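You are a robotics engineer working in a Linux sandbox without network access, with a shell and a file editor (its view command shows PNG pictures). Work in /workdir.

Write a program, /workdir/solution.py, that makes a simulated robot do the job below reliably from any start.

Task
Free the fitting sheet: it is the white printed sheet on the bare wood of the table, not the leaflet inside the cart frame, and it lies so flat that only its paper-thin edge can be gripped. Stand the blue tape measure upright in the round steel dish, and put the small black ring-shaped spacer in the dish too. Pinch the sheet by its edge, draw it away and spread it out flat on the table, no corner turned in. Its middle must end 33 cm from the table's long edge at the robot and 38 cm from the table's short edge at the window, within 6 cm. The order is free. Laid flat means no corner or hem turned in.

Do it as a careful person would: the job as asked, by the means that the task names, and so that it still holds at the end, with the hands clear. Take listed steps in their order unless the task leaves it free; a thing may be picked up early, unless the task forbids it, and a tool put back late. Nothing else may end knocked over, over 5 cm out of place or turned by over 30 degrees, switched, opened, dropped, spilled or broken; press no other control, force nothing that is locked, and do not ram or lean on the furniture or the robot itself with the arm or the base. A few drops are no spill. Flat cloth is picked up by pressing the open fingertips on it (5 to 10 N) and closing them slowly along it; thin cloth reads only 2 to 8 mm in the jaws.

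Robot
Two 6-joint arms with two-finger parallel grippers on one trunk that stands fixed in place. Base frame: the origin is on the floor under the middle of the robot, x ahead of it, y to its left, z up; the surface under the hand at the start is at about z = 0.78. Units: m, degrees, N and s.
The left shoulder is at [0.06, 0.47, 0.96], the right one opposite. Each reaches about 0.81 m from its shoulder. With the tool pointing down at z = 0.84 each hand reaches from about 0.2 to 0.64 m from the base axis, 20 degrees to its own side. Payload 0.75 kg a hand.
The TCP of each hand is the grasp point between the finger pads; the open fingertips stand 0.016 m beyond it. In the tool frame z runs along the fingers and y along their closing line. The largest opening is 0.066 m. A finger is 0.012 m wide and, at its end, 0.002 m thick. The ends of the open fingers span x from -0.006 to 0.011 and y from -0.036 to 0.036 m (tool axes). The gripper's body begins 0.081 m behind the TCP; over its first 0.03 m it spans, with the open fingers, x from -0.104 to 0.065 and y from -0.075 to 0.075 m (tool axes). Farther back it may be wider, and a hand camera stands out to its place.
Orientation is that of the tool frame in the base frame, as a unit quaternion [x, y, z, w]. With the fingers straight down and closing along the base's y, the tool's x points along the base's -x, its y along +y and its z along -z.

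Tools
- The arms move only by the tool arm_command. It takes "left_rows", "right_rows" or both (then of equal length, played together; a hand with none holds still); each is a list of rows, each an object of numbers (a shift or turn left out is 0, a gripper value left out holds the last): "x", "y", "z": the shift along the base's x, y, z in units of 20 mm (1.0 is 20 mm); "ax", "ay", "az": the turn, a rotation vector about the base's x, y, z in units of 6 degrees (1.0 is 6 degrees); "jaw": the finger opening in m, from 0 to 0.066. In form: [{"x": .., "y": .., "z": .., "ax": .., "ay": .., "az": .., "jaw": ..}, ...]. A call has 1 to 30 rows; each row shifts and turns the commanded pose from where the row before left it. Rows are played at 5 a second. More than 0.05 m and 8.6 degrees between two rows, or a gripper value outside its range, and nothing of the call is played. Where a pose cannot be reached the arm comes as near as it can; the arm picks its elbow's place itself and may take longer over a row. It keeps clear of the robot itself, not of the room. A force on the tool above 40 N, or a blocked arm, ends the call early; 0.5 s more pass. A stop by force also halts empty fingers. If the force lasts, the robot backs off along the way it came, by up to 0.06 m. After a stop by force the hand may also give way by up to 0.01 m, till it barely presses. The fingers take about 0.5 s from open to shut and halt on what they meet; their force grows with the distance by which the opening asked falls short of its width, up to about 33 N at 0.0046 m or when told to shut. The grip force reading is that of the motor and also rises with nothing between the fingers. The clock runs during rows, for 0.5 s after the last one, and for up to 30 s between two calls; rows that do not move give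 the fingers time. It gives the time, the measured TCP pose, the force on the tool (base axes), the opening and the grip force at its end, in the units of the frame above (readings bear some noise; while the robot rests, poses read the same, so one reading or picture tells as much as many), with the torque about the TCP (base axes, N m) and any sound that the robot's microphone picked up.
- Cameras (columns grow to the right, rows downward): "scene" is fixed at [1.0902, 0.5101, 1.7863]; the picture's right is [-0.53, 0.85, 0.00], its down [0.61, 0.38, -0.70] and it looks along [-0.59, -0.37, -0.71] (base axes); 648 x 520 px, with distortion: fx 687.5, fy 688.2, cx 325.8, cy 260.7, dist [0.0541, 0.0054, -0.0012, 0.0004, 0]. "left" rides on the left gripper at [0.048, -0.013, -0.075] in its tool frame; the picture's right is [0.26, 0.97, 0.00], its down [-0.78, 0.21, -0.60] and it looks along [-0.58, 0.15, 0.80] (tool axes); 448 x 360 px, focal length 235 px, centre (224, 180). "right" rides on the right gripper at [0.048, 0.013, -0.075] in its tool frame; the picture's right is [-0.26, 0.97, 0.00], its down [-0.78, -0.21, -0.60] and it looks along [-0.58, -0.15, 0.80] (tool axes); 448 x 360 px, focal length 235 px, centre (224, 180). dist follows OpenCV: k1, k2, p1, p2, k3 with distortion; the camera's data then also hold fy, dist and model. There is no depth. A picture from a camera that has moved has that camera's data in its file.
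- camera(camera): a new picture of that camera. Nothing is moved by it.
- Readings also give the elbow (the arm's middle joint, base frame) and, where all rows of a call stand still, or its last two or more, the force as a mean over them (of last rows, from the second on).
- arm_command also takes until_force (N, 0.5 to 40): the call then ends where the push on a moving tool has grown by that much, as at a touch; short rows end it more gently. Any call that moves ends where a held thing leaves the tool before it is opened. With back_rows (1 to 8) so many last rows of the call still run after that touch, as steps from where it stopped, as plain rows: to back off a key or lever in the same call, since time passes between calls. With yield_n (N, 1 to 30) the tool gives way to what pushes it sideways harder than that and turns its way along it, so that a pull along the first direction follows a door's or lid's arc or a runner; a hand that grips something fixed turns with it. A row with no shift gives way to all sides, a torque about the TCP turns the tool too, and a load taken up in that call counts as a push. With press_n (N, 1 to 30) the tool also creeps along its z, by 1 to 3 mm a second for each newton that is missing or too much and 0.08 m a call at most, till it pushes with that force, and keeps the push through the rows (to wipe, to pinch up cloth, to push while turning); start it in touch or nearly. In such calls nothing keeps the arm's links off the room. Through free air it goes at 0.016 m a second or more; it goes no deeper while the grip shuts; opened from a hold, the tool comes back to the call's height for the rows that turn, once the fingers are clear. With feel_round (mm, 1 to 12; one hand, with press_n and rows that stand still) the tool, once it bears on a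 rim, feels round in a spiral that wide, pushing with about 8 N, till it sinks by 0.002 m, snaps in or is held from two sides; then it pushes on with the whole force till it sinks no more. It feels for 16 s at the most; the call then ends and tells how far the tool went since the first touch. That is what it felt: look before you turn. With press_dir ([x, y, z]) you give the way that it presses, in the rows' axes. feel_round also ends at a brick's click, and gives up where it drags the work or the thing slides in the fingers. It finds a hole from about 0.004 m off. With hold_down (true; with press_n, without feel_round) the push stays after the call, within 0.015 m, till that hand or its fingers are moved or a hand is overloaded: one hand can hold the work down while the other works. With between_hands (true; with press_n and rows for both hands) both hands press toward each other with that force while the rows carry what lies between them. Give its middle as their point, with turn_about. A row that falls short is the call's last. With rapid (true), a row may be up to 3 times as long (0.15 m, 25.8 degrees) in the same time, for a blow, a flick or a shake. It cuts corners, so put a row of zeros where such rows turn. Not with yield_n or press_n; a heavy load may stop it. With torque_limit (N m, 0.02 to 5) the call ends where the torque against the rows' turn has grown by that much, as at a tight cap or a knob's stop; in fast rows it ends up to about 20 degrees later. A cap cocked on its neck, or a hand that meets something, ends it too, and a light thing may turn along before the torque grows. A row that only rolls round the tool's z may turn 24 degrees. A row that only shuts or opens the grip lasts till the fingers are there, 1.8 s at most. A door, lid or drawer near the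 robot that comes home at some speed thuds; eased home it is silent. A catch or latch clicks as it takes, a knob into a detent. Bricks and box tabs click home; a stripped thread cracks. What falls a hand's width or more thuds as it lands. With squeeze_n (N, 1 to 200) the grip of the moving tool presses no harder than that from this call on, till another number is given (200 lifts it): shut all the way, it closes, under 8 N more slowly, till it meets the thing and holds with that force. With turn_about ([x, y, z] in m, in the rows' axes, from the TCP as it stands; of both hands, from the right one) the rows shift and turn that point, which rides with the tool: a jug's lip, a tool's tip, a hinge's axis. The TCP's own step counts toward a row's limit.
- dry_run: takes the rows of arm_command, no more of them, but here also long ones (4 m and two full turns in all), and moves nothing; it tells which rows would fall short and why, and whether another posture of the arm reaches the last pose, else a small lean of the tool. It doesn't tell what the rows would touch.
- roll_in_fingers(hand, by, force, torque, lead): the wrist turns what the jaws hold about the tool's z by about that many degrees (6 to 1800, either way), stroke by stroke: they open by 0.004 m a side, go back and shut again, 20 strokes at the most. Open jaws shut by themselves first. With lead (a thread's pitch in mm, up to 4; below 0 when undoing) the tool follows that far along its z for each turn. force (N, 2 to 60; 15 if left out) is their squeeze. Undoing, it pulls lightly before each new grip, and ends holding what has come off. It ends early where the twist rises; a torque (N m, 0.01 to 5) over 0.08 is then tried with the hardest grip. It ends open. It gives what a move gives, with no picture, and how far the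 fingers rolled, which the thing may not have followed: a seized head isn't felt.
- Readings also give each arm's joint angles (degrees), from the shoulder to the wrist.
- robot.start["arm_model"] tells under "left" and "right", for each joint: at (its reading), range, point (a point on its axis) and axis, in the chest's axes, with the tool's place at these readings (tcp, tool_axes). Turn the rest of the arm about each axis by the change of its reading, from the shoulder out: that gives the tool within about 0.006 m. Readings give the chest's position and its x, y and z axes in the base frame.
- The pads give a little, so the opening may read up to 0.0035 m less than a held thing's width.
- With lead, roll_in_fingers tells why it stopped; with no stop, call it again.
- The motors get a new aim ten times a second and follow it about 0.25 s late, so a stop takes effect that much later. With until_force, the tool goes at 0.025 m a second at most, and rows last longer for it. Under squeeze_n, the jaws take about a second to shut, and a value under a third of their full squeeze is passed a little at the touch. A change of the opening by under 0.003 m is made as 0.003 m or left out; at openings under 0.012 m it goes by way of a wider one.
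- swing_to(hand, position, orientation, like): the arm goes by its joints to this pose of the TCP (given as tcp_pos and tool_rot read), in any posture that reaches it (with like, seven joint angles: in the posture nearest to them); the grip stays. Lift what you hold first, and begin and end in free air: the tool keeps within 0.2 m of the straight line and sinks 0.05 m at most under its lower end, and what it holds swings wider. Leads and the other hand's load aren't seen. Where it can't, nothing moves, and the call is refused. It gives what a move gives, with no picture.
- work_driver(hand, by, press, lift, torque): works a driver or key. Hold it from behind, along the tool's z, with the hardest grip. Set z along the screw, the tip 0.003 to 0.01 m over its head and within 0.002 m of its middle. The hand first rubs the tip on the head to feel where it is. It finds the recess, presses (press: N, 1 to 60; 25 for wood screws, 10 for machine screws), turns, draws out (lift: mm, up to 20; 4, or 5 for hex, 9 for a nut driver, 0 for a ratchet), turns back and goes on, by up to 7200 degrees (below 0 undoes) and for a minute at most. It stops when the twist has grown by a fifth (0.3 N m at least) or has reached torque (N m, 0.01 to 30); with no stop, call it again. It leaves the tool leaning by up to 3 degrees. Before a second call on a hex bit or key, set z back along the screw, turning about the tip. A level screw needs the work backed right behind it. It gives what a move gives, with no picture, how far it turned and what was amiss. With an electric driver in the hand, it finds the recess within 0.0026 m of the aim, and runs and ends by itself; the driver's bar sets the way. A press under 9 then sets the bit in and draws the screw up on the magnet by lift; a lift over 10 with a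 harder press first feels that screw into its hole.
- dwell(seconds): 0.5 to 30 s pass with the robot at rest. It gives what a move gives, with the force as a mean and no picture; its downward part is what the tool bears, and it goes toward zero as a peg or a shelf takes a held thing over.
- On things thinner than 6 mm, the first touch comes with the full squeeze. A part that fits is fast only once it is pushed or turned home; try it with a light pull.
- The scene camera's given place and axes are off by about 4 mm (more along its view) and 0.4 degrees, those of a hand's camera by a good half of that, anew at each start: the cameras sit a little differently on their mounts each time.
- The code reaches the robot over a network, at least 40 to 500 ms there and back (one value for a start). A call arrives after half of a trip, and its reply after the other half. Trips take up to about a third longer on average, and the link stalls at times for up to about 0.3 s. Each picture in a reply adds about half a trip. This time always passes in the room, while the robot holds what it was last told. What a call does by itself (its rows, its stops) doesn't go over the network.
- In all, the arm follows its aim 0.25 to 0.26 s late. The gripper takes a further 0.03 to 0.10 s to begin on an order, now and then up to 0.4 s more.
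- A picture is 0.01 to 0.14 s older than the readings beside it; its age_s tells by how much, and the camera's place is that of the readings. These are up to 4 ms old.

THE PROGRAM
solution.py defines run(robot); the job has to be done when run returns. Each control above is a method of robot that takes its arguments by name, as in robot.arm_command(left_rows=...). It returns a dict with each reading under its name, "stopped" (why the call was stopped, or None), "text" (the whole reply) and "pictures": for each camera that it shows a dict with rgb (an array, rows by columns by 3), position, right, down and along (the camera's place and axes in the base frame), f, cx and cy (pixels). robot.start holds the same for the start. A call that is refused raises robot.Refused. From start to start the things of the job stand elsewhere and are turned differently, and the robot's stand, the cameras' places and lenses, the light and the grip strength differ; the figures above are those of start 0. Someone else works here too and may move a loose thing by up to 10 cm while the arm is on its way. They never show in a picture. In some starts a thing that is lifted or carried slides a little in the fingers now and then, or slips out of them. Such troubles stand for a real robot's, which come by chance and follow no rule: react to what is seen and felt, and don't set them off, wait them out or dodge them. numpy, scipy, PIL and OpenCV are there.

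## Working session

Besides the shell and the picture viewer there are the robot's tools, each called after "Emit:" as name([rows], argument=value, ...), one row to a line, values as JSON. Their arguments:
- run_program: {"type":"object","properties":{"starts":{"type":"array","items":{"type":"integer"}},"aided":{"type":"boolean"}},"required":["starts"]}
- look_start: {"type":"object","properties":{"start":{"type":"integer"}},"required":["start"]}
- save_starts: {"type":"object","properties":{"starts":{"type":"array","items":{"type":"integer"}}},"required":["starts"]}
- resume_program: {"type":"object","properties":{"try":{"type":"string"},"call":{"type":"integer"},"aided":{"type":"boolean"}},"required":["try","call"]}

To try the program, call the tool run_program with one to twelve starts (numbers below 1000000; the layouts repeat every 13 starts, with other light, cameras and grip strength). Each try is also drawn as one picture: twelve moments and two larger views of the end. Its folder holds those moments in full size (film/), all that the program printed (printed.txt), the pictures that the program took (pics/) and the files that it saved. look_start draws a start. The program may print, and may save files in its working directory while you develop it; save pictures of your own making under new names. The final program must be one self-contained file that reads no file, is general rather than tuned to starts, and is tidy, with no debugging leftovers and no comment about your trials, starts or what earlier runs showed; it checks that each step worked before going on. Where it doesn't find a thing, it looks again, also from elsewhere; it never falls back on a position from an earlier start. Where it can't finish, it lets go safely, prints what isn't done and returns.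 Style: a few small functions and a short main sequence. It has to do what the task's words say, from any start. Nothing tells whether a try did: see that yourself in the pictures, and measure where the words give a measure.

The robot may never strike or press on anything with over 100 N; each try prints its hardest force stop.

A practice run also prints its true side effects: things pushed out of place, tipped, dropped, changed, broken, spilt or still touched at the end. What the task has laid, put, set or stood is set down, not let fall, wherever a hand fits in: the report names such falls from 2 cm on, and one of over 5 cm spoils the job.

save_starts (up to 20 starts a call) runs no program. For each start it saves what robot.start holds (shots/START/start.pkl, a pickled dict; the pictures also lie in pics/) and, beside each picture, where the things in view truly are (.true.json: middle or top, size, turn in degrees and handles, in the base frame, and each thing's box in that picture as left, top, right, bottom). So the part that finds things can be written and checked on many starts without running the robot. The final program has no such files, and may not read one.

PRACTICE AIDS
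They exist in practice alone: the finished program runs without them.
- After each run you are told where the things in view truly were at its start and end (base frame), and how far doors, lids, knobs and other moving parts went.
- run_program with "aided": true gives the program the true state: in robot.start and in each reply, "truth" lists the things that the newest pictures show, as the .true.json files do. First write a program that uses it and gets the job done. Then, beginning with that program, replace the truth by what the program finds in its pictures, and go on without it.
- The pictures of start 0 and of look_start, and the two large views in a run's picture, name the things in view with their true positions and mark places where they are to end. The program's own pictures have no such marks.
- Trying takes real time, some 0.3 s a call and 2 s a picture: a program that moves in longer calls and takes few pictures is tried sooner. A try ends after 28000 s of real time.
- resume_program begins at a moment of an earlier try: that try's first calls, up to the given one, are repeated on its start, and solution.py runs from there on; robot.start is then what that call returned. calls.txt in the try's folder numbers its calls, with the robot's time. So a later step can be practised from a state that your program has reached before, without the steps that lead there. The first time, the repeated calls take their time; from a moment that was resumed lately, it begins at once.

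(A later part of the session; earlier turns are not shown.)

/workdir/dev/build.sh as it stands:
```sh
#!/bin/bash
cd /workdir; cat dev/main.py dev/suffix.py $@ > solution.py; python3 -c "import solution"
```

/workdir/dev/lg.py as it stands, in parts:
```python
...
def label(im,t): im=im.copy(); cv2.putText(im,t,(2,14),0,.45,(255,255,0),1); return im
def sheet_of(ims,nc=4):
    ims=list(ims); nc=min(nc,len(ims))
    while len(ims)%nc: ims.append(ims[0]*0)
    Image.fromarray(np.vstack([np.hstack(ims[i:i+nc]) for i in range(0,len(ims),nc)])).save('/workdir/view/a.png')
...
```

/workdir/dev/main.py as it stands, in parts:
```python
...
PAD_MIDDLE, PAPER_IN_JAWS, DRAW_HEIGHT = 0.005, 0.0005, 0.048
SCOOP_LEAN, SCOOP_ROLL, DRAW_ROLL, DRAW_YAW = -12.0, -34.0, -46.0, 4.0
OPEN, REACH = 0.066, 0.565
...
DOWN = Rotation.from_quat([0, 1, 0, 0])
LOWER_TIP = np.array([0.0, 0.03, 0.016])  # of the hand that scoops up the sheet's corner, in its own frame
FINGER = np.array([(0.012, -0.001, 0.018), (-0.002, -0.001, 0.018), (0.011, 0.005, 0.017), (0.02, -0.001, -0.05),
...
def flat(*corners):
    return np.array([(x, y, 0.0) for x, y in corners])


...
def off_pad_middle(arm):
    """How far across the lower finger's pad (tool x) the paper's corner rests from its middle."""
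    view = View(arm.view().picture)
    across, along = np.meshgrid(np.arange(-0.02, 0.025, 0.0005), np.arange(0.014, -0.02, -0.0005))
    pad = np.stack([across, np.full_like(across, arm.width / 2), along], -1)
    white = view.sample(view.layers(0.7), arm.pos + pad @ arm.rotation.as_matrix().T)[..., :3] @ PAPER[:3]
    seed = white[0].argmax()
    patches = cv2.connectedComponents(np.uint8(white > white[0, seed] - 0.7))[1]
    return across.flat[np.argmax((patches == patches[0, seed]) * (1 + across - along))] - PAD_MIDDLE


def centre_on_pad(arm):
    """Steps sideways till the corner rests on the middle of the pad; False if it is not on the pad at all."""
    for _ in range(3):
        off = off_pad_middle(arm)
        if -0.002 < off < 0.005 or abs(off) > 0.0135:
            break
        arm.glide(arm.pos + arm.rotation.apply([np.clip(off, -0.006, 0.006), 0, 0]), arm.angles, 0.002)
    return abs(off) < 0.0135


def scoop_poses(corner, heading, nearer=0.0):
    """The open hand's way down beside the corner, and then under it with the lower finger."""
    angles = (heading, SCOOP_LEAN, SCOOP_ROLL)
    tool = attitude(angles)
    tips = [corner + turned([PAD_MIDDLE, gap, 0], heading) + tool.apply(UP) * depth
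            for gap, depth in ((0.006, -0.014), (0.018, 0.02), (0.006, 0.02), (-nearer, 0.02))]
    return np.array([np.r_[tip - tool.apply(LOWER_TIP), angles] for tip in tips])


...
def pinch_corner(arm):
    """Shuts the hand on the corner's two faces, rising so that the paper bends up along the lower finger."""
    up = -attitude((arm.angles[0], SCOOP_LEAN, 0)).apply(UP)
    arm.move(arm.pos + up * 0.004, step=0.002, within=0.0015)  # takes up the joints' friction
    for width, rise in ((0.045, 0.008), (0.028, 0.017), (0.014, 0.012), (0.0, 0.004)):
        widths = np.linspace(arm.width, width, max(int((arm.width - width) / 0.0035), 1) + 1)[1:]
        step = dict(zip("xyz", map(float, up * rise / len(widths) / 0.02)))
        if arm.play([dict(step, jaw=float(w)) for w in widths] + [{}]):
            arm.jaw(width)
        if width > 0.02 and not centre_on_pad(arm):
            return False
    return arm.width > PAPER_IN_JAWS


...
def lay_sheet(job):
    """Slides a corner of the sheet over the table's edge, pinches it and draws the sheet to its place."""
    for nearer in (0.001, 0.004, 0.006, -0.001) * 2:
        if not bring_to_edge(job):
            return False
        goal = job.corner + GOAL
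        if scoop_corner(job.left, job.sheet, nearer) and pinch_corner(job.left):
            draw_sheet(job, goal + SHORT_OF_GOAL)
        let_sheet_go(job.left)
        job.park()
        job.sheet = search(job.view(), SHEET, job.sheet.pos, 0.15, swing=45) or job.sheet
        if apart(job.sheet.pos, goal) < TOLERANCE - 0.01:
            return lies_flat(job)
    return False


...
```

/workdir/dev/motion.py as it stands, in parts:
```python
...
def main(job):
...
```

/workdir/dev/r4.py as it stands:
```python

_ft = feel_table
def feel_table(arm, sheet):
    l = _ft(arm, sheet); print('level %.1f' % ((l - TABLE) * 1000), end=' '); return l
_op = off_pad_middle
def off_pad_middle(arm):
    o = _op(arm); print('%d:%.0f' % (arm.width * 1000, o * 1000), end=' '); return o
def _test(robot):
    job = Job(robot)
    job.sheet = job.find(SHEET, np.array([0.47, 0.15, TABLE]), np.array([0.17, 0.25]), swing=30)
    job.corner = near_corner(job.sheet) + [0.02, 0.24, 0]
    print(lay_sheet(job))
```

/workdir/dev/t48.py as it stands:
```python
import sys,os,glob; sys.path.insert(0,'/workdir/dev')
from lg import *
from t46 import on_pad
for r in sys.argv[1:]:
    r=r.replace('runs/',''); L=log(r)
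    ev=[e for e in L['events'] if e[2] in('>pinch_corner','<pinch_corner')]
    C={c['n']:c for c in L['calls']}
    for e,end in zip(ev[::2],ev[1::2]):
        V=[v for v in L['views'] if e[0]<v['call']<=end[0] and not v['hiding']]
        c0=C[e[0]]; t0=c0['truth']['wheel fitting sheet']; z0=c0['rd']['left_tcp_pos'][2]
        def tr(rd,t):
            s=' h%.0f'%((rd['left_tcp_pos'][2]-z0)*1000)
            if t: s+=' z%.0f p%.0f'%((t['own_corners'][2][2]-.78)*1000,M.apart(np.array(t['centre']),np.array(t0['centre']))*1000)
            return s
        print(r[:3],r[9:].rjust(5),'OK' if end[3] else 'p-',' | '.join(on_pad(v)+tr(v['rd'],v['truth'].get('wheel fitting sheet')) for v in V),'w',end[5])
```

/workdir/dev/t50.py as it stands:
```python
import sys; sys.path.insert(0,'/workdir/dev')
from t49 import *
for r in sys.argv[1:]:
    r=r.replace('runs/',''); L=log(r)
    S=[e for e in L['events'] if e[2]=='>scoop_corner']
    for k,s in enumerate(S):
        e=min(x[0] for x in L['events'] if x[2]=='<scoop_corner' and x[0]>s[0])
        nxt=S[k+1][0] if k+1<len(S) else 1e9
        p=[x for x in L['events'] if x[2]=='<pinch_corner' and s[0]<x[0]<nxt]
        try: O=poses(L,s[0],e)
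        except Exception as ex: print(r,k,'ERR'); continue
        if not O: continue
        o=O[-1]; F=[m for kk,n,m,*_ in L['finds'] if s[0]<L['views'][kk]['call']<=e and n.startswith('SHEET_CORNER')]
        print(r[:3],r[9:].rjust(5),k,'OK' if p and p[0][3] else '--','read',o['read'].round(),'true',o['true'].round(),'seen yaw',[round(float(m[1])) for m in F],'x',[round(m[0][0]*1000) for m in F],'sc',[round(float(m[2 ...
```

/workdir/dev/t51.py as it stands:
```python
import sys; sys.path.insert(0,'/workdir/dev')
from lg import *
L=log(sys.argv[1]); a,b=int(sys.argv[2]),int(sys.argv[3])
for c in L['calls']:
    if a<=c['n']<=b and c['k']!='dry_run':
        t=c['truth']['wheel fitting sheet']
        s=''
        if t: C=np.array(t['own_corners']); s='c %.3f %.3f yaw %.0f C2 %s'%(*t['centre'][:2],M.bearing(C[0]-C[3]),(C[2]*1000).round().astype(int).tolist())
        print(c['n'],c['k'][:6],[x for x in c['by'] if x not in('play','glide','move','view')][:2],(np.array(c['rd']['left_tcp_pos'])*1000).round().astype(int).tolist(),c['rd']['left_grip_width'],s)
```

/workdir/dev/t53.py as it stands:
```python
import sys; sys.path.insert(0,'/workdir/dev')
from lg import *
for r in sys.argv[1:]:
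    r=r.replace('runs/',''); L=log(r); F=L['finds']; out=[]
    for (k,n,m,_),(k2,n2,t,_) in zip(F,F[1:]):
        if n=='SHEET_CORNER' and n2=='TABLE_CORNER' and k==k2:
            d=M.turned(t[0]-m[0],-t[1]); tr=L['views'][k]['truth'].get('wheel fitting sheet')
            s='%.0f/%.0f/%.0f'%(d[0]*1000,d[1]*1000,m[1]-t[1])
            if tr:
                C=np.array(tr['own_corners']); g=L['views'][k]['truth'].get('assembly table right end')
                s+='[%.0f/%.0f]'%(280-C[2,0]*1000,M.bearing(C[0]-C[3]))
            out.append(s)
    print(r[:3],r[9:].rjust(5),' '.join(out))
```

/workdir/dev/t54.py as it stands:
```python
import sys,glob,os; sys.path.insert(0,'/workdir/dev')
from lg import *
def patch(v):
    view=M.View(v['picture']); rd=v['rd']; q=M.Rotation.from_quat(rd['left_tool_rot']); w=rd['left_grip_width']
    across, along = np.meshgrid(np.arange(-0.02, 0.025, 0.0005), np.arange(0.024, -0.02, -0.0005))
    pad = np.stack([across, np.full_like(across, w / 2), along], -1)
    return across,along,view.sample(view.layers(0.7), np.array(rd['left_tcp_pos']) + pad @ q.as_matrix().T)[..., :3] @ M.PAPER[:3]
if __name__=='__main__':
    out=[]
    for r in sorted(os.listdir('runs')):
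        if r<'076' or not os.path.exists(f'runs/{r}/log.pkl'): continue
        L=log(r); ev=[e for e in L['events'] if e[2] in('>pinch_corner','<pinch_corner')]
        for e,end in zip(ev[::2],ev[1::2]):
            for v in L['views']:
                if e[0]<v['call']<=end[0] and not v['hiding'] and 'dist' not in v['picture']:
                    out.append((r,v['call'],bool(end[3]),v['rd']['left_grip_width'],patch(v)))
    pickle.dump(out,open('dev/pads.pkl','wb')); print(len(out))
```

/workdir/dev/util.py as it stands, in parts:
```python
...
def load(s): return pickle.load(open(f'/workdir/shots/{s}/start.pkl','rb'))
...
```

```bash
cd /workdir && cat > dev/t55.py <<'E'
import sys; sys.path.insert(0,'/workdir/dev')
from lg import *
D=pickle.load(open('dev/pads.pkl','rb'))
def old(a,l,w):
    seed=w[0].argmax(); p=cv2.connectedComponents(np.uint8(w>w[0,seed]-.7))[1]; m=p==p[0,seed]
    return np.argmax(m*(1+a-l)),m
def new(a,l,w,g=float(sys.argv[1])):
    smooth=np.hypot(*np.gradient(w))<g
    seed=np.where(smooth[0],w[0],0).argmax(); p=cv2.connectedComponents(np.uint8((w>w[0,seed]-.7)&smooth),connectivity=4)[1]; m=p==p[0,seed]
    return np.argmax(m*(1+a-l)),m
ims=[];d=[]
for r,c,ok,wd,(a,l,w) in D:
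    a,l,w=a[20:],l[20:],w[20:]
    k0,m0=old(a,l,w); k1,m1=new(a,l,w); dd=(a.flat[k1]-a.flat[k0])*1000; d.append(dd)
    if abs(dd+.7)>2.2:
        im=np.dstack([np.uint8(np.clip((w-2.5)/3.2,0,1)*255)]*3); im=cv2.resize(im,None,fx=2,fy=2,interpolation=cv2.INTER_NEAREST)
        for k,col in ((k0,(255,0,0)),(k1,(0,255,0))):
            y,x=np.unravel_index(k,a.shape); cv2.circle(im,(int(2*x),int(2*y)),3,col,-1)
        ims.append(label(im,f'{r[:3]} {r[9:]} {c} {int(ok)}'))
print(np.percentile(d,[5,25,50,75,95]),len(ims))
sheet_of(ims[:60],10)
E
python3 dev/t55.py 0.08
```

```text
[-4.  -1.  -1.  -0.5  1.1] 35
```

View /workdir/view/a.png

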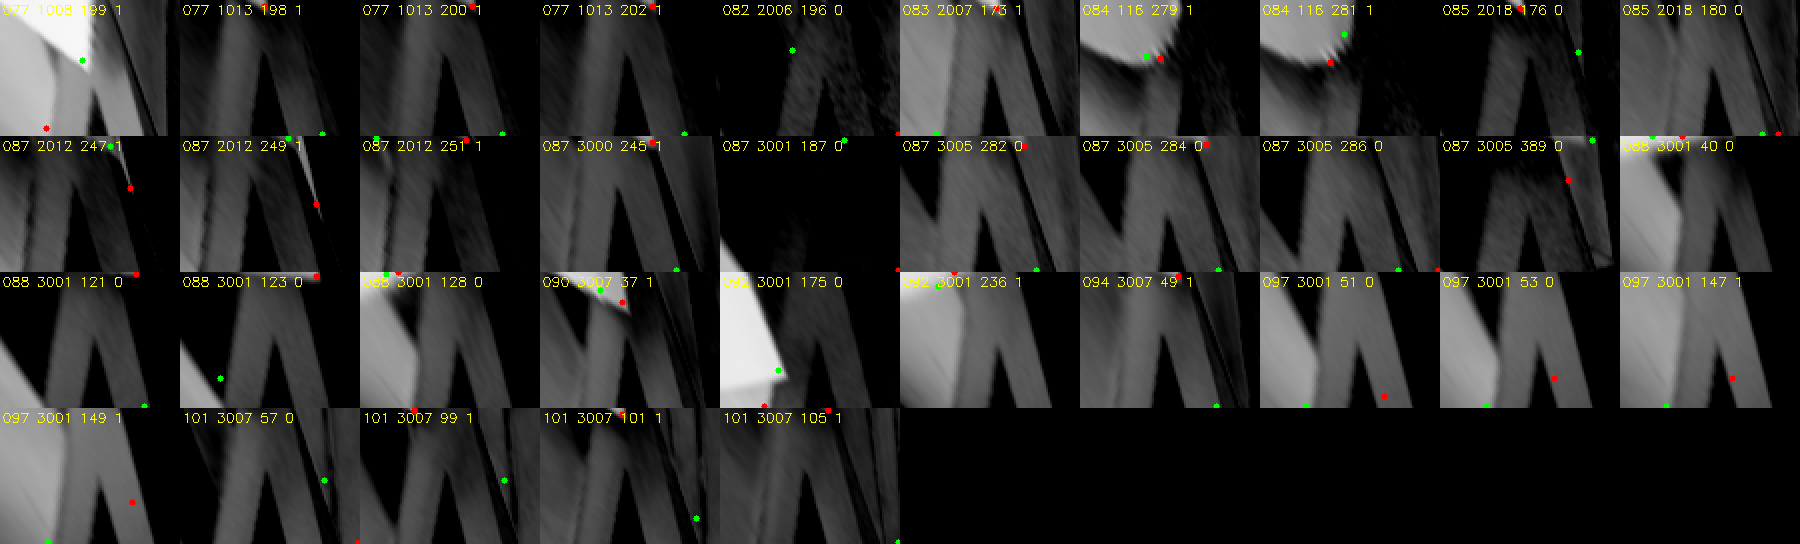

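```bash
cd /workdir && sed -i 's/np.arange(0.024, -0.02/np.arange(0.03, -0.02/' dev/t54.py && python3 dev/t54.py && sed -i 's/a,l,w=a\[20:\],l\[20:\],w\[20:\]/pass/' dev/t55.py && python3 dev/t55.py 0.1
```

```text
319
[-1.5 -1.  -1.  -0.5  0. ] 6
```

View /workdir/view/a.png

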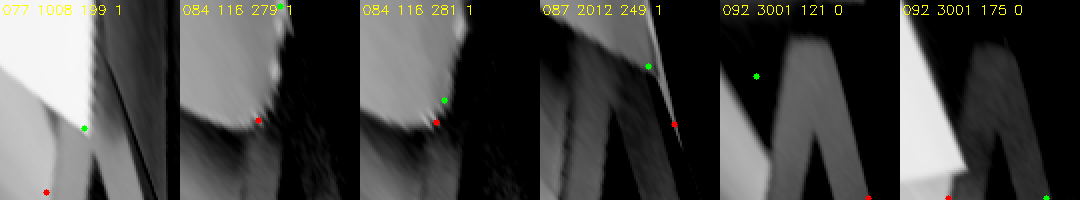

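```bash
cd /workdir && sed -i 's/np.arange(0.014, -0.02, -0.0005)/np.arange(0.03, -0.02, -0.0005)/' dev/main.py && python3 dev/t48.py runs/087_* runs/09[2-5789]_* runs/10[01]_* | cut -c1-200
```

```text
087  2012 OK 44:(-2,9) h3 | 44:(-1,12) h3 | 27:(3,11) h21 | 27:(9,-1) h23 | 27:(1,15) h23 w 0.0014
087  3000 OK 44:(-3,9) h3 | 44:(1,9) h4 | 28:(-2,17) h21 | 28:(6,11) h23 | 28:(2,14) h24 w 0.0015
087  3001 p- 44:(12,-6) h2 | 44:(13,-5) h3 | 44:(20,-20) h4 w 0.0448
087  3001 p- 44:(13,-7) h1 | 44:(12,-2) h2 | 44:(20,-20) h4 w 0.0448
087  3001 p- 45:(15,-13) h1 w 0.0456
087  3001 p- 44:(-14,-20) h1 w 0.0448
087  3002 OK 45:(-4,0) h1 | 45:(-0,-3) h3 | 27:(-2,-1) h20 | 27:(-2,-1) h20 w 0.0015
087  3002 OK 45:(-5,-6) h3 | 45:(1,-4) h4 | 28:(-2,-6) h21 w 0.0015
087  3003 OK 45:(-5,5) h4 | 45:(-1,5) h5 | 28:(-2,4) h22 | 28:(-3,7) h22 | 28:(1,7) h23 w 0.0017
087  3004 OK 45:(-5,5) h2 | 45:(-0,7) h3 | 28:(-3,7) h20 | 28:(0,7) h21 w 0.0016
087  3005 p- 44:(11,-7) h4 | 44:(14,-3) h6 | 44:(15,-18) h6 w 0.0449
087  3005 p- 45:(9,-7) h3 | 45:(9,-8) h5 | 45:(8,-7) h6 | 28:(5,15) h23 | 28:(6,14) h24 | 28:(1,16) h24 w 0.028
087  3005 p- 45:(12,-7) h2 | 45:(11,-6) h3 | 45:(9,15) h4 | 28:(5,16) h22 w 0.0283
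087  3005 OK 44:(6,-3) h2 | 44:(6,-3) h4 | 44:(6,-2) h5 | 27:(3,4) h20 | 27:(2,4) h21 | 27:(3,3) h22 w 0.0016
087  3006 OK 45:(-0,-6) h2 | 28:(-1,-7) h19 w 0.0015
087  3007 OK 44:(-7,1) h4 | 44:(-2,3) h5 | 27:(-5,8) h22 | 27:(2,10) h24 w 0.0016
087    49 OK 44:(-2,0) h4 | 28:(-3,5) h21 | 28:(0,5) h22 w 0.0014
092  3001 p- 44:(9,27) h11 z-2 p14 | 44:(6,21) h13 z1 p14 | 44:(1,21) h13 z1 p14 | 28:(14,6) h27 z-2 p18 w 0.0285
092  3001 p- 45:(12,-20) h13 z-1 p17 | 45:(8,26) h14 z-1 p17 | 45:(2,24) h14 z-1 p17 | 27:(19,-8) h30 z-1 p17 w 0.0277
092  3001 p- 45:(-13,-20) h12 z31 p4 w 0.0452
092  3001 OK 44:(10,4) h13 z11 p8 | 44:(10,5) h15 z12 p9 | 44:(7,8) h15 z11 p9 | 28:(-3,19) h30 z33 p14 | 28:(4,25) h29 z29 p14 | 28:(11,26) h30 z27 p14 w 0.0015
093  3005 OK 44:(5,-1) h12 z18 p4 | 44:(5,-2) h14 z20 p5 | 44:(5,-1) h14 z20 p7 | 28:(-1,12) h29 z36 p10 w 0.0014
094  3007 OK 44:(-7,2) h14 z23 p1 | 44:(-4,6) h14 z21 p1 | 44:(2,5) h16 z23 p1 | 27:(-4,12) h28 z35 p1 | 27:(-1,14) h29 z36 p1 w 0.0016
095  3002 OK 45:(1,-7) h11 z20 p1 | 27:(-5,-1) h26 z38 p3 | 27:(-6,6) h27 z40 p3 | 27:(-5,5) h30 z43 p6 w 0.0015
097  3001 p- 44:(4,-0) h10 z16 p2 | 44:(4,-1) h13 z19 p4 | 44:(8,7) h15 z12 p10 | 28:(5,20) h30 z30 p14 | 28:(4,21) h32 z32 p15 | 28:(2,22) h33 z33 p17 w 0.0
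097  3001 OK 45:(12,-2) h14 z19 p4 | 45:(11,-3) h16 z20 p4 | 45:(9,-0) h17 z20 p5 | 27:(5,18) h31 z36 p11 | 27:(12,23) h32 z35 p11 | 27:(14,21) h32 z34 p12 w 0.0015
098  3001 OK 44:(4,2) h11 z16 p4 | 28:(8,0) h27 z37 p5 | 28:(8,1) h31 z40 p7 | 28:(8,4) h33 z42 p9 w 0.0015
099  3005 OK 44:(-0,4) h10 z15 p4 | 28:(5,3) h25 z35 p4 | 28:(6,5) h29 z37 p6 | 28:(6,4) h32 z40 p7 w 0.0014
100  3002 OK 45:(1,-7) h11 z22 p0 | 27:(1,-4) h25 z40 p2 w 0.0015
101  3007 p- 44:(-7,18) h11 z11 p8 w 0.0445
101  3007 OK 45:(-12,14) h12 z10 p3 | 45:(-5,13) h15 z16 p4 | 45:(2,12) h16 z18 p4 | 28:(1,16) h25 z30 p4 w 0.0016
```

```bash
cd /workdir && for r in 092_start3001 093_start3005 094_start3007 095_start3002; do head -c 150 runs/$r/printed.txt | head -1; echo; done; python3 dev/t49.py 094_start3007:0; python3 dev/t51.py 101_start3007 26 60; python3 dev/pv2.py 094_start3007:0 101_start3007:0 100_start3002:0 099_start3005:0 >/dev/null
```

```text
level 6.7 44:12 44:12 44:12 28:14 level 6.9 45:12 45:12 45:12 27:19 level 6.2 45:-14 level 6.5 44:10 44:10 44:7 28:-11 28:-13 28:4 True

level 6.8 44:5 44:5 44:5 28:-1 True

level 4.2 44:-7 44:-4 44:2 27:-3 27:-0 True

level 0.1 45:1 27:-5 27:-6 27:-5 True

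094_start3007:0
  read [ 27.3  -0.  -32. ] true [ 20.6  -1.  -31. ] tip read [247, 333, 816] true [-2, -4, 23]    believed [-6, -4, 32]    corner in tool true [-4, 14, 18]    believed [-7, 18, 26]    [63, 12, 0, 26]
  read [ 31.2  -0.5 -31.5] true [ 24.4  -2.  -31.9] tip read [242, 350, 794] true [-3, 6, 5]      believed [-5, 5, 10]     corner in tool true [-1, -3, 8]     believed [-2, 0, 12]     143
  read [ 31.1   0.3 -32.3] true [ 25.    0.3 -28.3] tip read [245, 352, 768] true [4, 4, -12]     believed [7, 4, -17]     corner in tool true [5, -7, -10]    believed [8, -10, -14]   22
  read [ 30.6   0.1 -32.2] true [ 24.8   0.6 -28.4] tip read [241, 343, 767] true [1, -4, -14]    believed [2, -3, -17]    corner in tool true [-1, -3, -15]   believed [1, -6, -16]    99
26 arm_co ['travel'] [331, 250, 855] 0.0602 c 0.356 0.188 yaw 2 C2 [243, 326, 779]
27 arm_co ['travel'] [329, 253, 846] 0.0602 c 0.356 0.188 yaw 2 C2 [243, 326, 779]
28 arm_co ['press', 'feel_table'] [329, 254, 833] 0.0602 c 0.356 0.188 yaw 2 C2 [243, 326, 779]
29 arm_co ['press', 'feel_table'] [330, 254, 820] 0.0602 c 0.356 0.188 yaw 2 C2 [243, 326, 779]
30 arm_co ['press', 'feel_table'] [330, 254, 813] 0.0586 c 0.357 0.187 yaw 2 C2 [243, 325, 779]
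31 arm_co ['press', 'feel_table'] [330, 254, 813] 0.0592 c 0.357 0.187 yaw 2 C2 [244, 325, 779]
32 arm_co ['feel_table'] [324, 258, 841] 0.0602 c 0.353 0.192 yaw 2 C2 [239, 329, 778]
33 arm_co ['feel_table'] [329, 254, 855] 0.0602 c 0.353 0.192 yaw 2 C2 [239, 329, 778]
34 arm_co ['scoop_corner'] [267, 324, 853] 0.0602 c 0.353 0.192 yaw 2 C2 [239, 329, 778]
35 arm_co ['scoop_corner'] [263, 328, 849] 0.0602 c 0.353 0.192 yaw 2 C2 [239, 329, 778]
36 arm_co ['scoop_corner'] [262, 327, 844] 0.0602 c 0.353 0.192 yaw 2 C2 [239, 329, 778]
37 camera ['scoop_corner', 'g'] [262, 327, 844] 0.0602 c 0.353 0.192 yaw 2 C2 [239, 329, 778]
39 arm_co ['scoop_corner'] [270, 334, 826] 0.0602 c 0.353 0.192 yaw 2 C2 [239, 329, 778]
40 arm_co ['scoop_corner'] [266, 338, 822] 0.0602 c 0.353 0.192 yaw 2 C2 [239, 329, 778]
41 arm_co ['scoop_corner'] [264, 338, 822] 0.0602 c 0.353 0.192 yaw 2 C2 [239, 329, 778]
42 arm_co ['scoop_corner'] [264, 336, 823] 0.0602 c 0.353 0.192 yaw 2 C2 [239, 329, 778]
43 camera ['scoop_corner', 'g'] [264, 336, 823] 0.0602 c 0.353 0.192 yaw 2 C2 [239, 329, 778]
45 arm_co ['scoop_corner'] [269, 333, 804] 0.0602 c 0.353 0.191 yaw 3 C2 [239, 328, 774]
46 arm_co ['scoop_corner'] [261, 334, 797] 0.0602 c 0.353 0.191 yaw 3 C2 [238, 328, 778]
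47 camera ['scoop_corner', 'g'] [261, 334, 797] 0.0602 c 0.353 0.191 yaw 3 C2 [238, 328, 778]
48 arm_co ['scoop_corner'] [260, 328, 797] 0.0602 c 0.353 0.191 yaw 3 C2 [238, 328, 778]
49 arm_co ['scoop_corner'] [262, 327, 796] 0.0602 c 0.353 0.191 yaw 3 C2 [238, 328, 778]
50 arm_co ['scoop_corner'] [263, 328, 795] 0.0602 c 0.353 0.191 yaw 3 C2 [238, 328, 778]
51 arm_co ['scoop_corner'] [263, 327, 796] 0.0602 c 0.353 0.191 yaw 3 C2 [238, 328, 778]
52 camera ['scoop_corner', 'g'] [263, 327, 796] 0.0602 c 0.353 0.191 yaw 3 C2 [238, 328, 779]
53 arm_co ['scoop_corner'] [265, 320, 797] 0.0602 c 0.356 0.187 yaw 3 C2 [240, 322, 780]
54 arm_co ['pinch_corner'] [264, 320, 798] 0.0602 c 0.356 0.187 yaw 3 C2 [240, 322, 779]
55 arm_co ['pinch_corner'] [267, 320, 800] 0.0602 c 0.358 0.185 yaw 3 C2 [243, 322, 781]
56 arm_co ['pinch_corner', 'g'] [269, 322, 808] 0.0445 c 0.361 0.181 yaw 3 C2 [248, 317, 791]
57 camera ['off_pad_middle', 'off_pad_middle'] [269, 322, 808] 0.0445 c 0.361 0.181 yaw 3 C2 [248, 317, 791]
58 arm_co ['let_sheet_go', 'lay_sheet'] [269, 322, 809] 0.0454 c 0.366 0.176 yaw 3 C2 [250, 311, 779]
59 arm_co ['let_sheet_go'] [258, 351, 826] 0.0454 c 0.366 0.176 yaw 3 C2 [250, 311, 779]
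60 arm_co ['rise'] [253, 351, 926] 0.0454 c 0.366 0.176 yaw 3 C2 [250, 311, 779]
```

View /workdir/view/a.png

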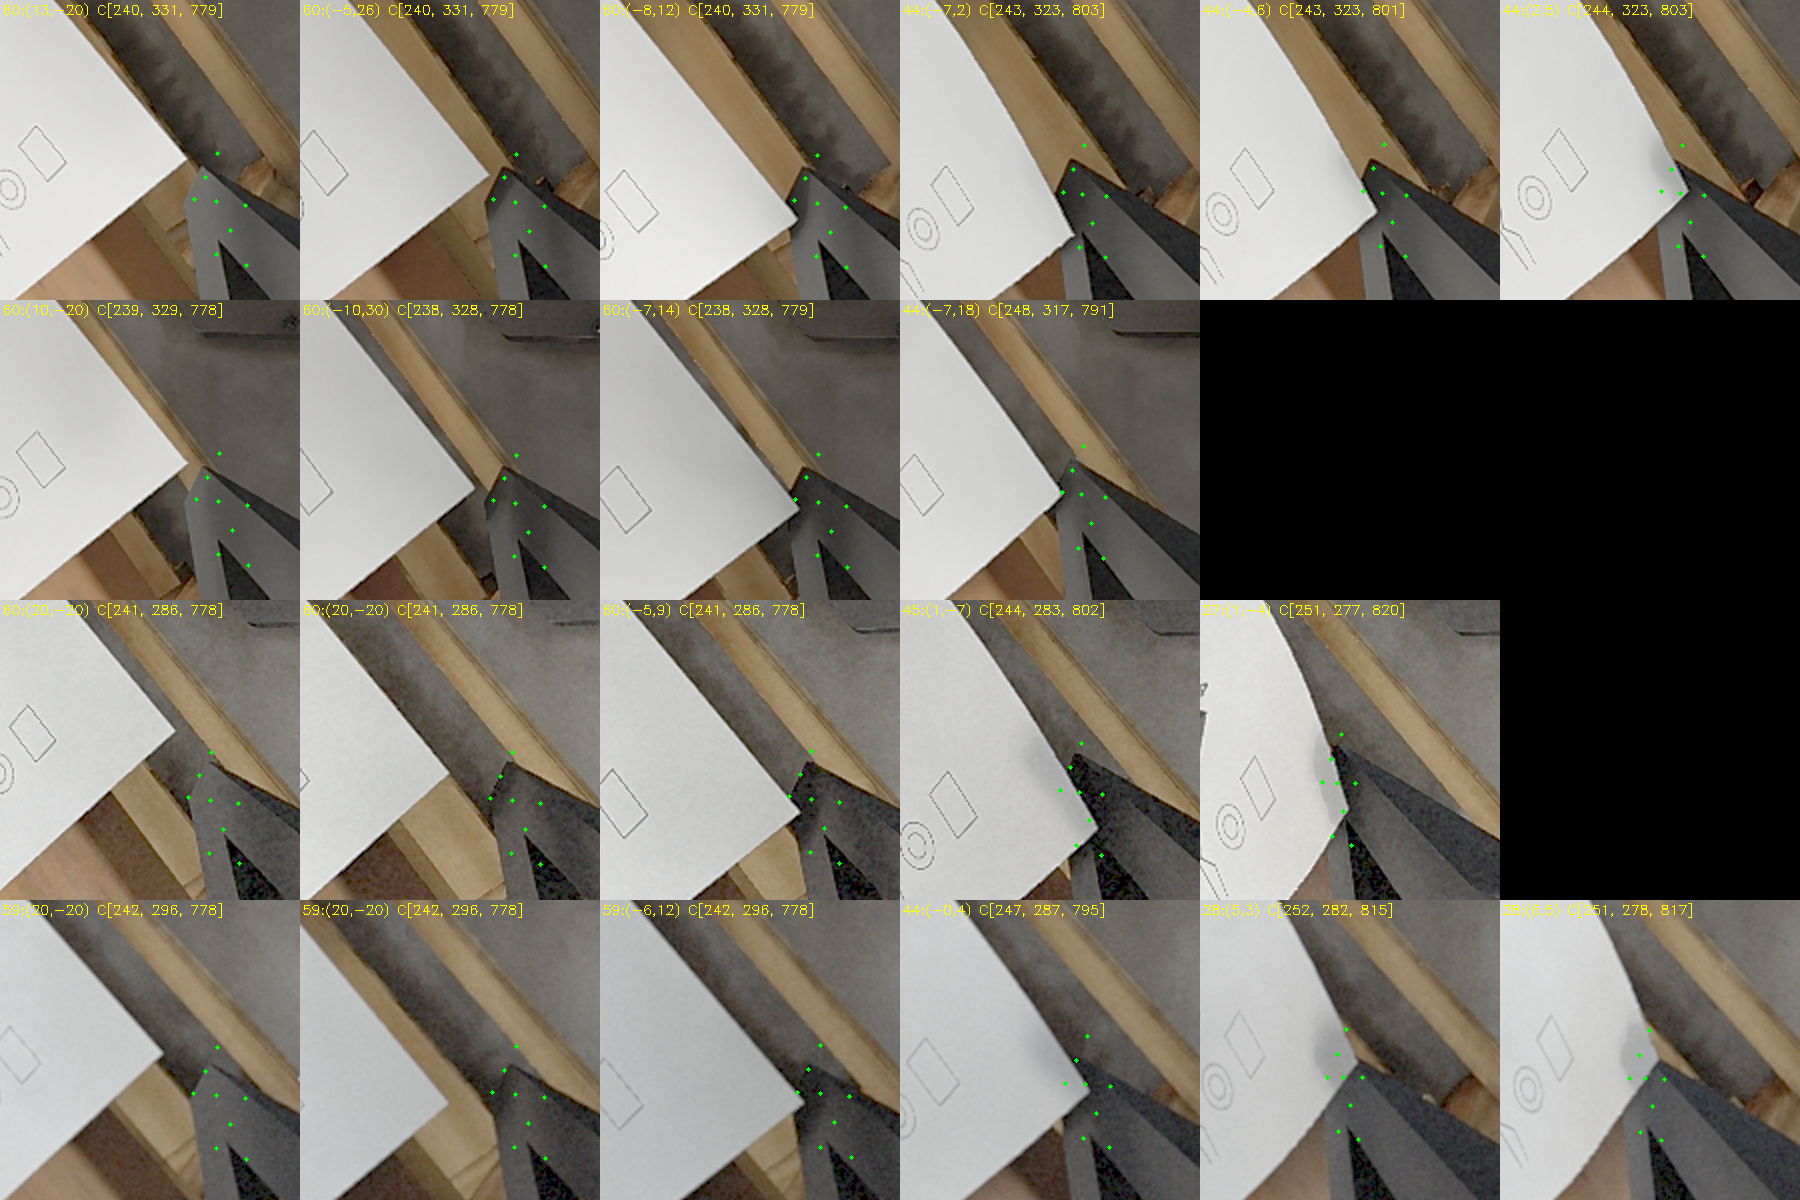

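```bash
cd /workdir && python3 - <<'E'
s=open('dev/main.py').read()
def R(a,b):
    global s
    assert s.count(a)==1,a
    s=s.replace(a,b)
R("-12.0, -34.0, -46.0","-12.0, -40.0, -46.0")
R("LOWER_TIP = np.array([0.0, 0.03, 0.016])","LOWER_TIP = np.array([0.0, 0.032, 0.016])")
R("((0.006, -0.014), (0.018, 0.02), (0.006, 0.02), (-nearer, 0.02))","((0.013, -0.014), (0.018, 0.027), (0.008, 0.027), (-nearer, 0.027))")
R("for nearer in (0.001, 0.004, 0.006, -0.001) * 2:","for nearer in (0.0, 0.003, -0.003, 0.006) * 2:")
open('dev/main.py','w').write(s)
E
dev/build.sh dev/r4.py
```

```text
(no output)
```

Emit:
resume_program(try="087_start3007", call=163, aided=true)

```text
start 3007: the program ran to its end; ended at 277 s after 82 calls; force stops 0; side effects: none; picture: runs/102_start3007/film.png
truly, at the start (base frame, m): tape measure middle [0.485, 0.204, 0.814], turned 78.0 degrees; parts dish top [0.38, -0.09, 0.802], turned 90.0 degrees; wheel spacer middle [0.473, 0.061, 0.791], turned 145.0 degrees; wheel fitting sheet middle [0.415, 0.185, 0.78], its own corners [[0.533, 0.051, 0.78], [0.513, 0.334, 0.78], [0.297, 0.319, 0.78], [0.317, 0.036, 0.78]], 100% lying open; assembly table right end top [0.61, 0.19, 0.78], turned 90.0 degrees; steel parts dish middle [0.38, -0.09, 0.809], turned 90.0 degrees; lock nut middle [0.512, -0.168, 0.849], turned 90.0 degrees
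truly, at the end (base frame, m): tape measure middle [0.393, -0.087, 0.836], turned 90.0 degrees; wheel spacer middle [0.351, -0.087, 0.813], turned 78.0 degrees; wheel fitting sheet middle [0.585, 0.193, 0.78], its own corners [[0.704, 0.06, 0.78], [0.681, 0.343, 0.78], [0.465, 0.326, 0.78], [0.488, 0.043, 0.78]], 100% lying open; assembly table right end top [0.61, 0.19, 0.78], turned 90.0 degrees; steel parts dish middle [0.38, -0.09, 0.809], turned 90.0 degrees; lock nut middle [0.512, -0.168, 0.849], turned 90.0 degrees
level 2.6 44:-2 27:-3 27:-2 27:-2 True
sur+ sli sur+ bri+ sco+ pin+ dra lie+ stops 0
```

Emit:
resume_program(try="087_start3001", call=139, aided=true)

```text
start 3001: the program ran to its end; ended at 266 s after 89 calls; force stops 0; side effects: none; picture: runs/103_start3001/film.png
truly, at the start (base frame, m): tape measure middle [0.435, 0.221, 0.814], turned 177.0 degrees; parts dish top [0.38, -0.14, 0.802], turned 90.0 degrees; wheel spacer middle [0.332, 0.072, 0.791], turned 63.0 degrees; wheel fitting sheet middle [0.415, 0.135, 0.78], its own corners [[0.533, 0.001, 0.78], [0.513, 0.284, 0.78], [0.297, 0.269, 0.78], [0.317, -0.014, 0.78]], 100% lying open; assembly table right end top [0.61, 0.14, 0.78], turned 90.0 degrees; steel parts dish middle [0.38, -0.14, 0.809], turned 90.0 degrees; lock nut middle [0.513, -0.218, 0.849], turned 90.0 degrees
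truly, at the end (base frame, m): tape measure middle [0.395, -0.136, 0.836], turned 91.0 degrees; wheel spacer middle [0.354, -0.135, 0.813], turned 0.0 degrees; wheel fitting sheet middle [0.584, 0.156, 0.78], its own corners [[0.707, 0.026, 0.78], [0.677, 0.309, 0.78], [0.462, 0.286, 0.78], [0.492, 0.004, 0.78]], 100% lying open; assembly table right end top [0.61, 0.14, 0.78], turned 90.0 degrees; steel parts dish middle [0.38, -0.14, 0.809], turned 90.0 degrees; lock nut middle [0.513, -0.218, 0.849], turned 90.0 degrees
level 13.4 45:3 27:5 27:4 True
sur+ sli sur+ bri+ sco+ pin+ dra lie+ stops 0
```

Emit:
resume_program(try="087_start3002", call=166, aided=true)

```text
start 3002: the program ran to its end; ended at 286 s after 86 calls; force stops 0; side effects: none; picture: runs/104_start3002/film.png
truly, at the start (base frame, m): tape measure middle [0.423, 0.082, 0.814], turned -57.0 degrees; parts dish top [0.38, -0.14, 0.802], turned 90.0 degrees; wheel spacer middle [0.459, 0.16, 0.791], turned 158.0 degrees; wheel fitting sheet middle [0.415, 0.135, 0.78], its own corners [[0.533, 0.001, 0.78], [0.513, 0.284, 0.78], [0.297, 0.269, 0.78], [0.317, -0.014, 0.78]], 100% lying open; assembly table right end top [0.61, 0.14, 0.78], turned 90.0 degrees; steel parts dish middle [0.38, -0.14, 0.809], turned 90.0 degrees; lock nut middle [0.513, -0.218, 0.849], turned 90.0 degrees
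truly, at the end (base frame, m): tape measure middle [0.392, -0.127, 0.836], turned -89.0 degrees; wheel spacer middle [0.336, -0.131, 0.813], turned 69.0 degrees; wheel fitting sheet middle [0.583, 0.154, 0.78], its own corners [[0.696, 0.016, 0.78], [0.686, 0.299, 0.78], [0.47, 0.292, 0.78], [0.48, 0.008, 0.78]], 100% lying open; assembly table right end top [0.61, 0.14, 0.78], turned 90.0 degrees; steel parts dish middle [0.376, -0.14, 0.809], turned 87.0 degrees; lock nut middle [0.513, -0.218, 0.849], turned 90.0 degrees; lock nut middle [0.333, -0.542, 0.849], turned 90.0 degrees
level -0.0 45:2 28:0 True
sur+ sli sur+ bri+ sco+ pin+ dra lie+ stops 0
```

```bash
cd /workdir && python3 dev/t50.py runs/10[2-4]_*; python3 dev/t53.py runs/10[2-4]_*; python3 dev/t48.py runs/10[2-4]_*; python3 dev/pv2.py 102_start3007:0 103_start3001:0 104_start3002:0 >/dev/null
```

```text
102  3007 0 OK read [ 27. -12. -40.] true [ 21. -17. -41.] seen yaw [6, 5, 6, 6] x [255, 252, 245, 245] sc [0.92, 0.92, 0.9, 0.88]
103  3001 0 OK read [ 34. -12. -40.] true [ 23.  -5. -36.] seen yaw [11, 12, 13, 13] x [248, 252, 256, 257] sc [0.93, 0.93, 0.93, 0.91]
104  3002 0 OK read [ 22. -12. -40.] true [ 22. -11. -42.] seen yaw [0, 0, 0, -1] x [239, 238, 236, 237] sc [0.91, 0.92, 0.92, 0.89]
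102  3007 -15/249/2[-16/3] 38/239/3[37/2]
103  3001 -18/257/6[-17/4] 35/234/1[35/0]
104  3002 -10/254/5[-13/5] 30/230/2[30/-1]
102  3007 OK 44:(-2,-9) h11 z24 p0 | 27:(-3,-1) h27 z41 p3 | 27:(-2,1) h29 z40 p6 | 27:(-2,6) h30 z39 p9 w 0.0016
103  3001 OK 45:(3,-16) h11 z27 p0 | 27:(5,3) h27 z36 p13 | 27:(4,4) h29 z39 p13 w 0.0015
104  3002 OK 45:(2,-14) h12 z25 p0 | 28:(0,-7) h29 z42 p6 w 0.0015
```

View /workdir/view/a.png

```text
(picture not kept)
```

```bash
cd /workdir && python3 - <<'E'
s=open('dev/main.py').read()
def R(a,b):
    global s
    assert s.count(a)==1,a
    s=s.replace(a,b)
R("if width > 0.02 and not centre_on_pad(arm):","if width > 0.04 and not centre_on_pad(arm):")
R("if -0.002 < off < 0.005 or abs(off) > 0.0135:","if -0.003 < off < 0.006 or abs(off) > 0.0135:")
open('dev/main.py','w').write(s)
E
dev/build.sh; cp dev/main.py dev/main_105.py; tail -5 solution.py | cut -c1-100
```

```text
    try: (globals().get('_test') or _run)(_Robot(robot))
    finally:
        _pk.dump(_L, open('log.pkl', 'wb'))
        open('events.txt', 'w').write('\n'.join('%d %.0f ' % e[:2] + ' '.join(map(str, e[2:])) for e
        print(' '.join(e[2][1:4] + {True: '+', False: '-', None: ''}.get(e[3] if not isinstance(e[3]
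```

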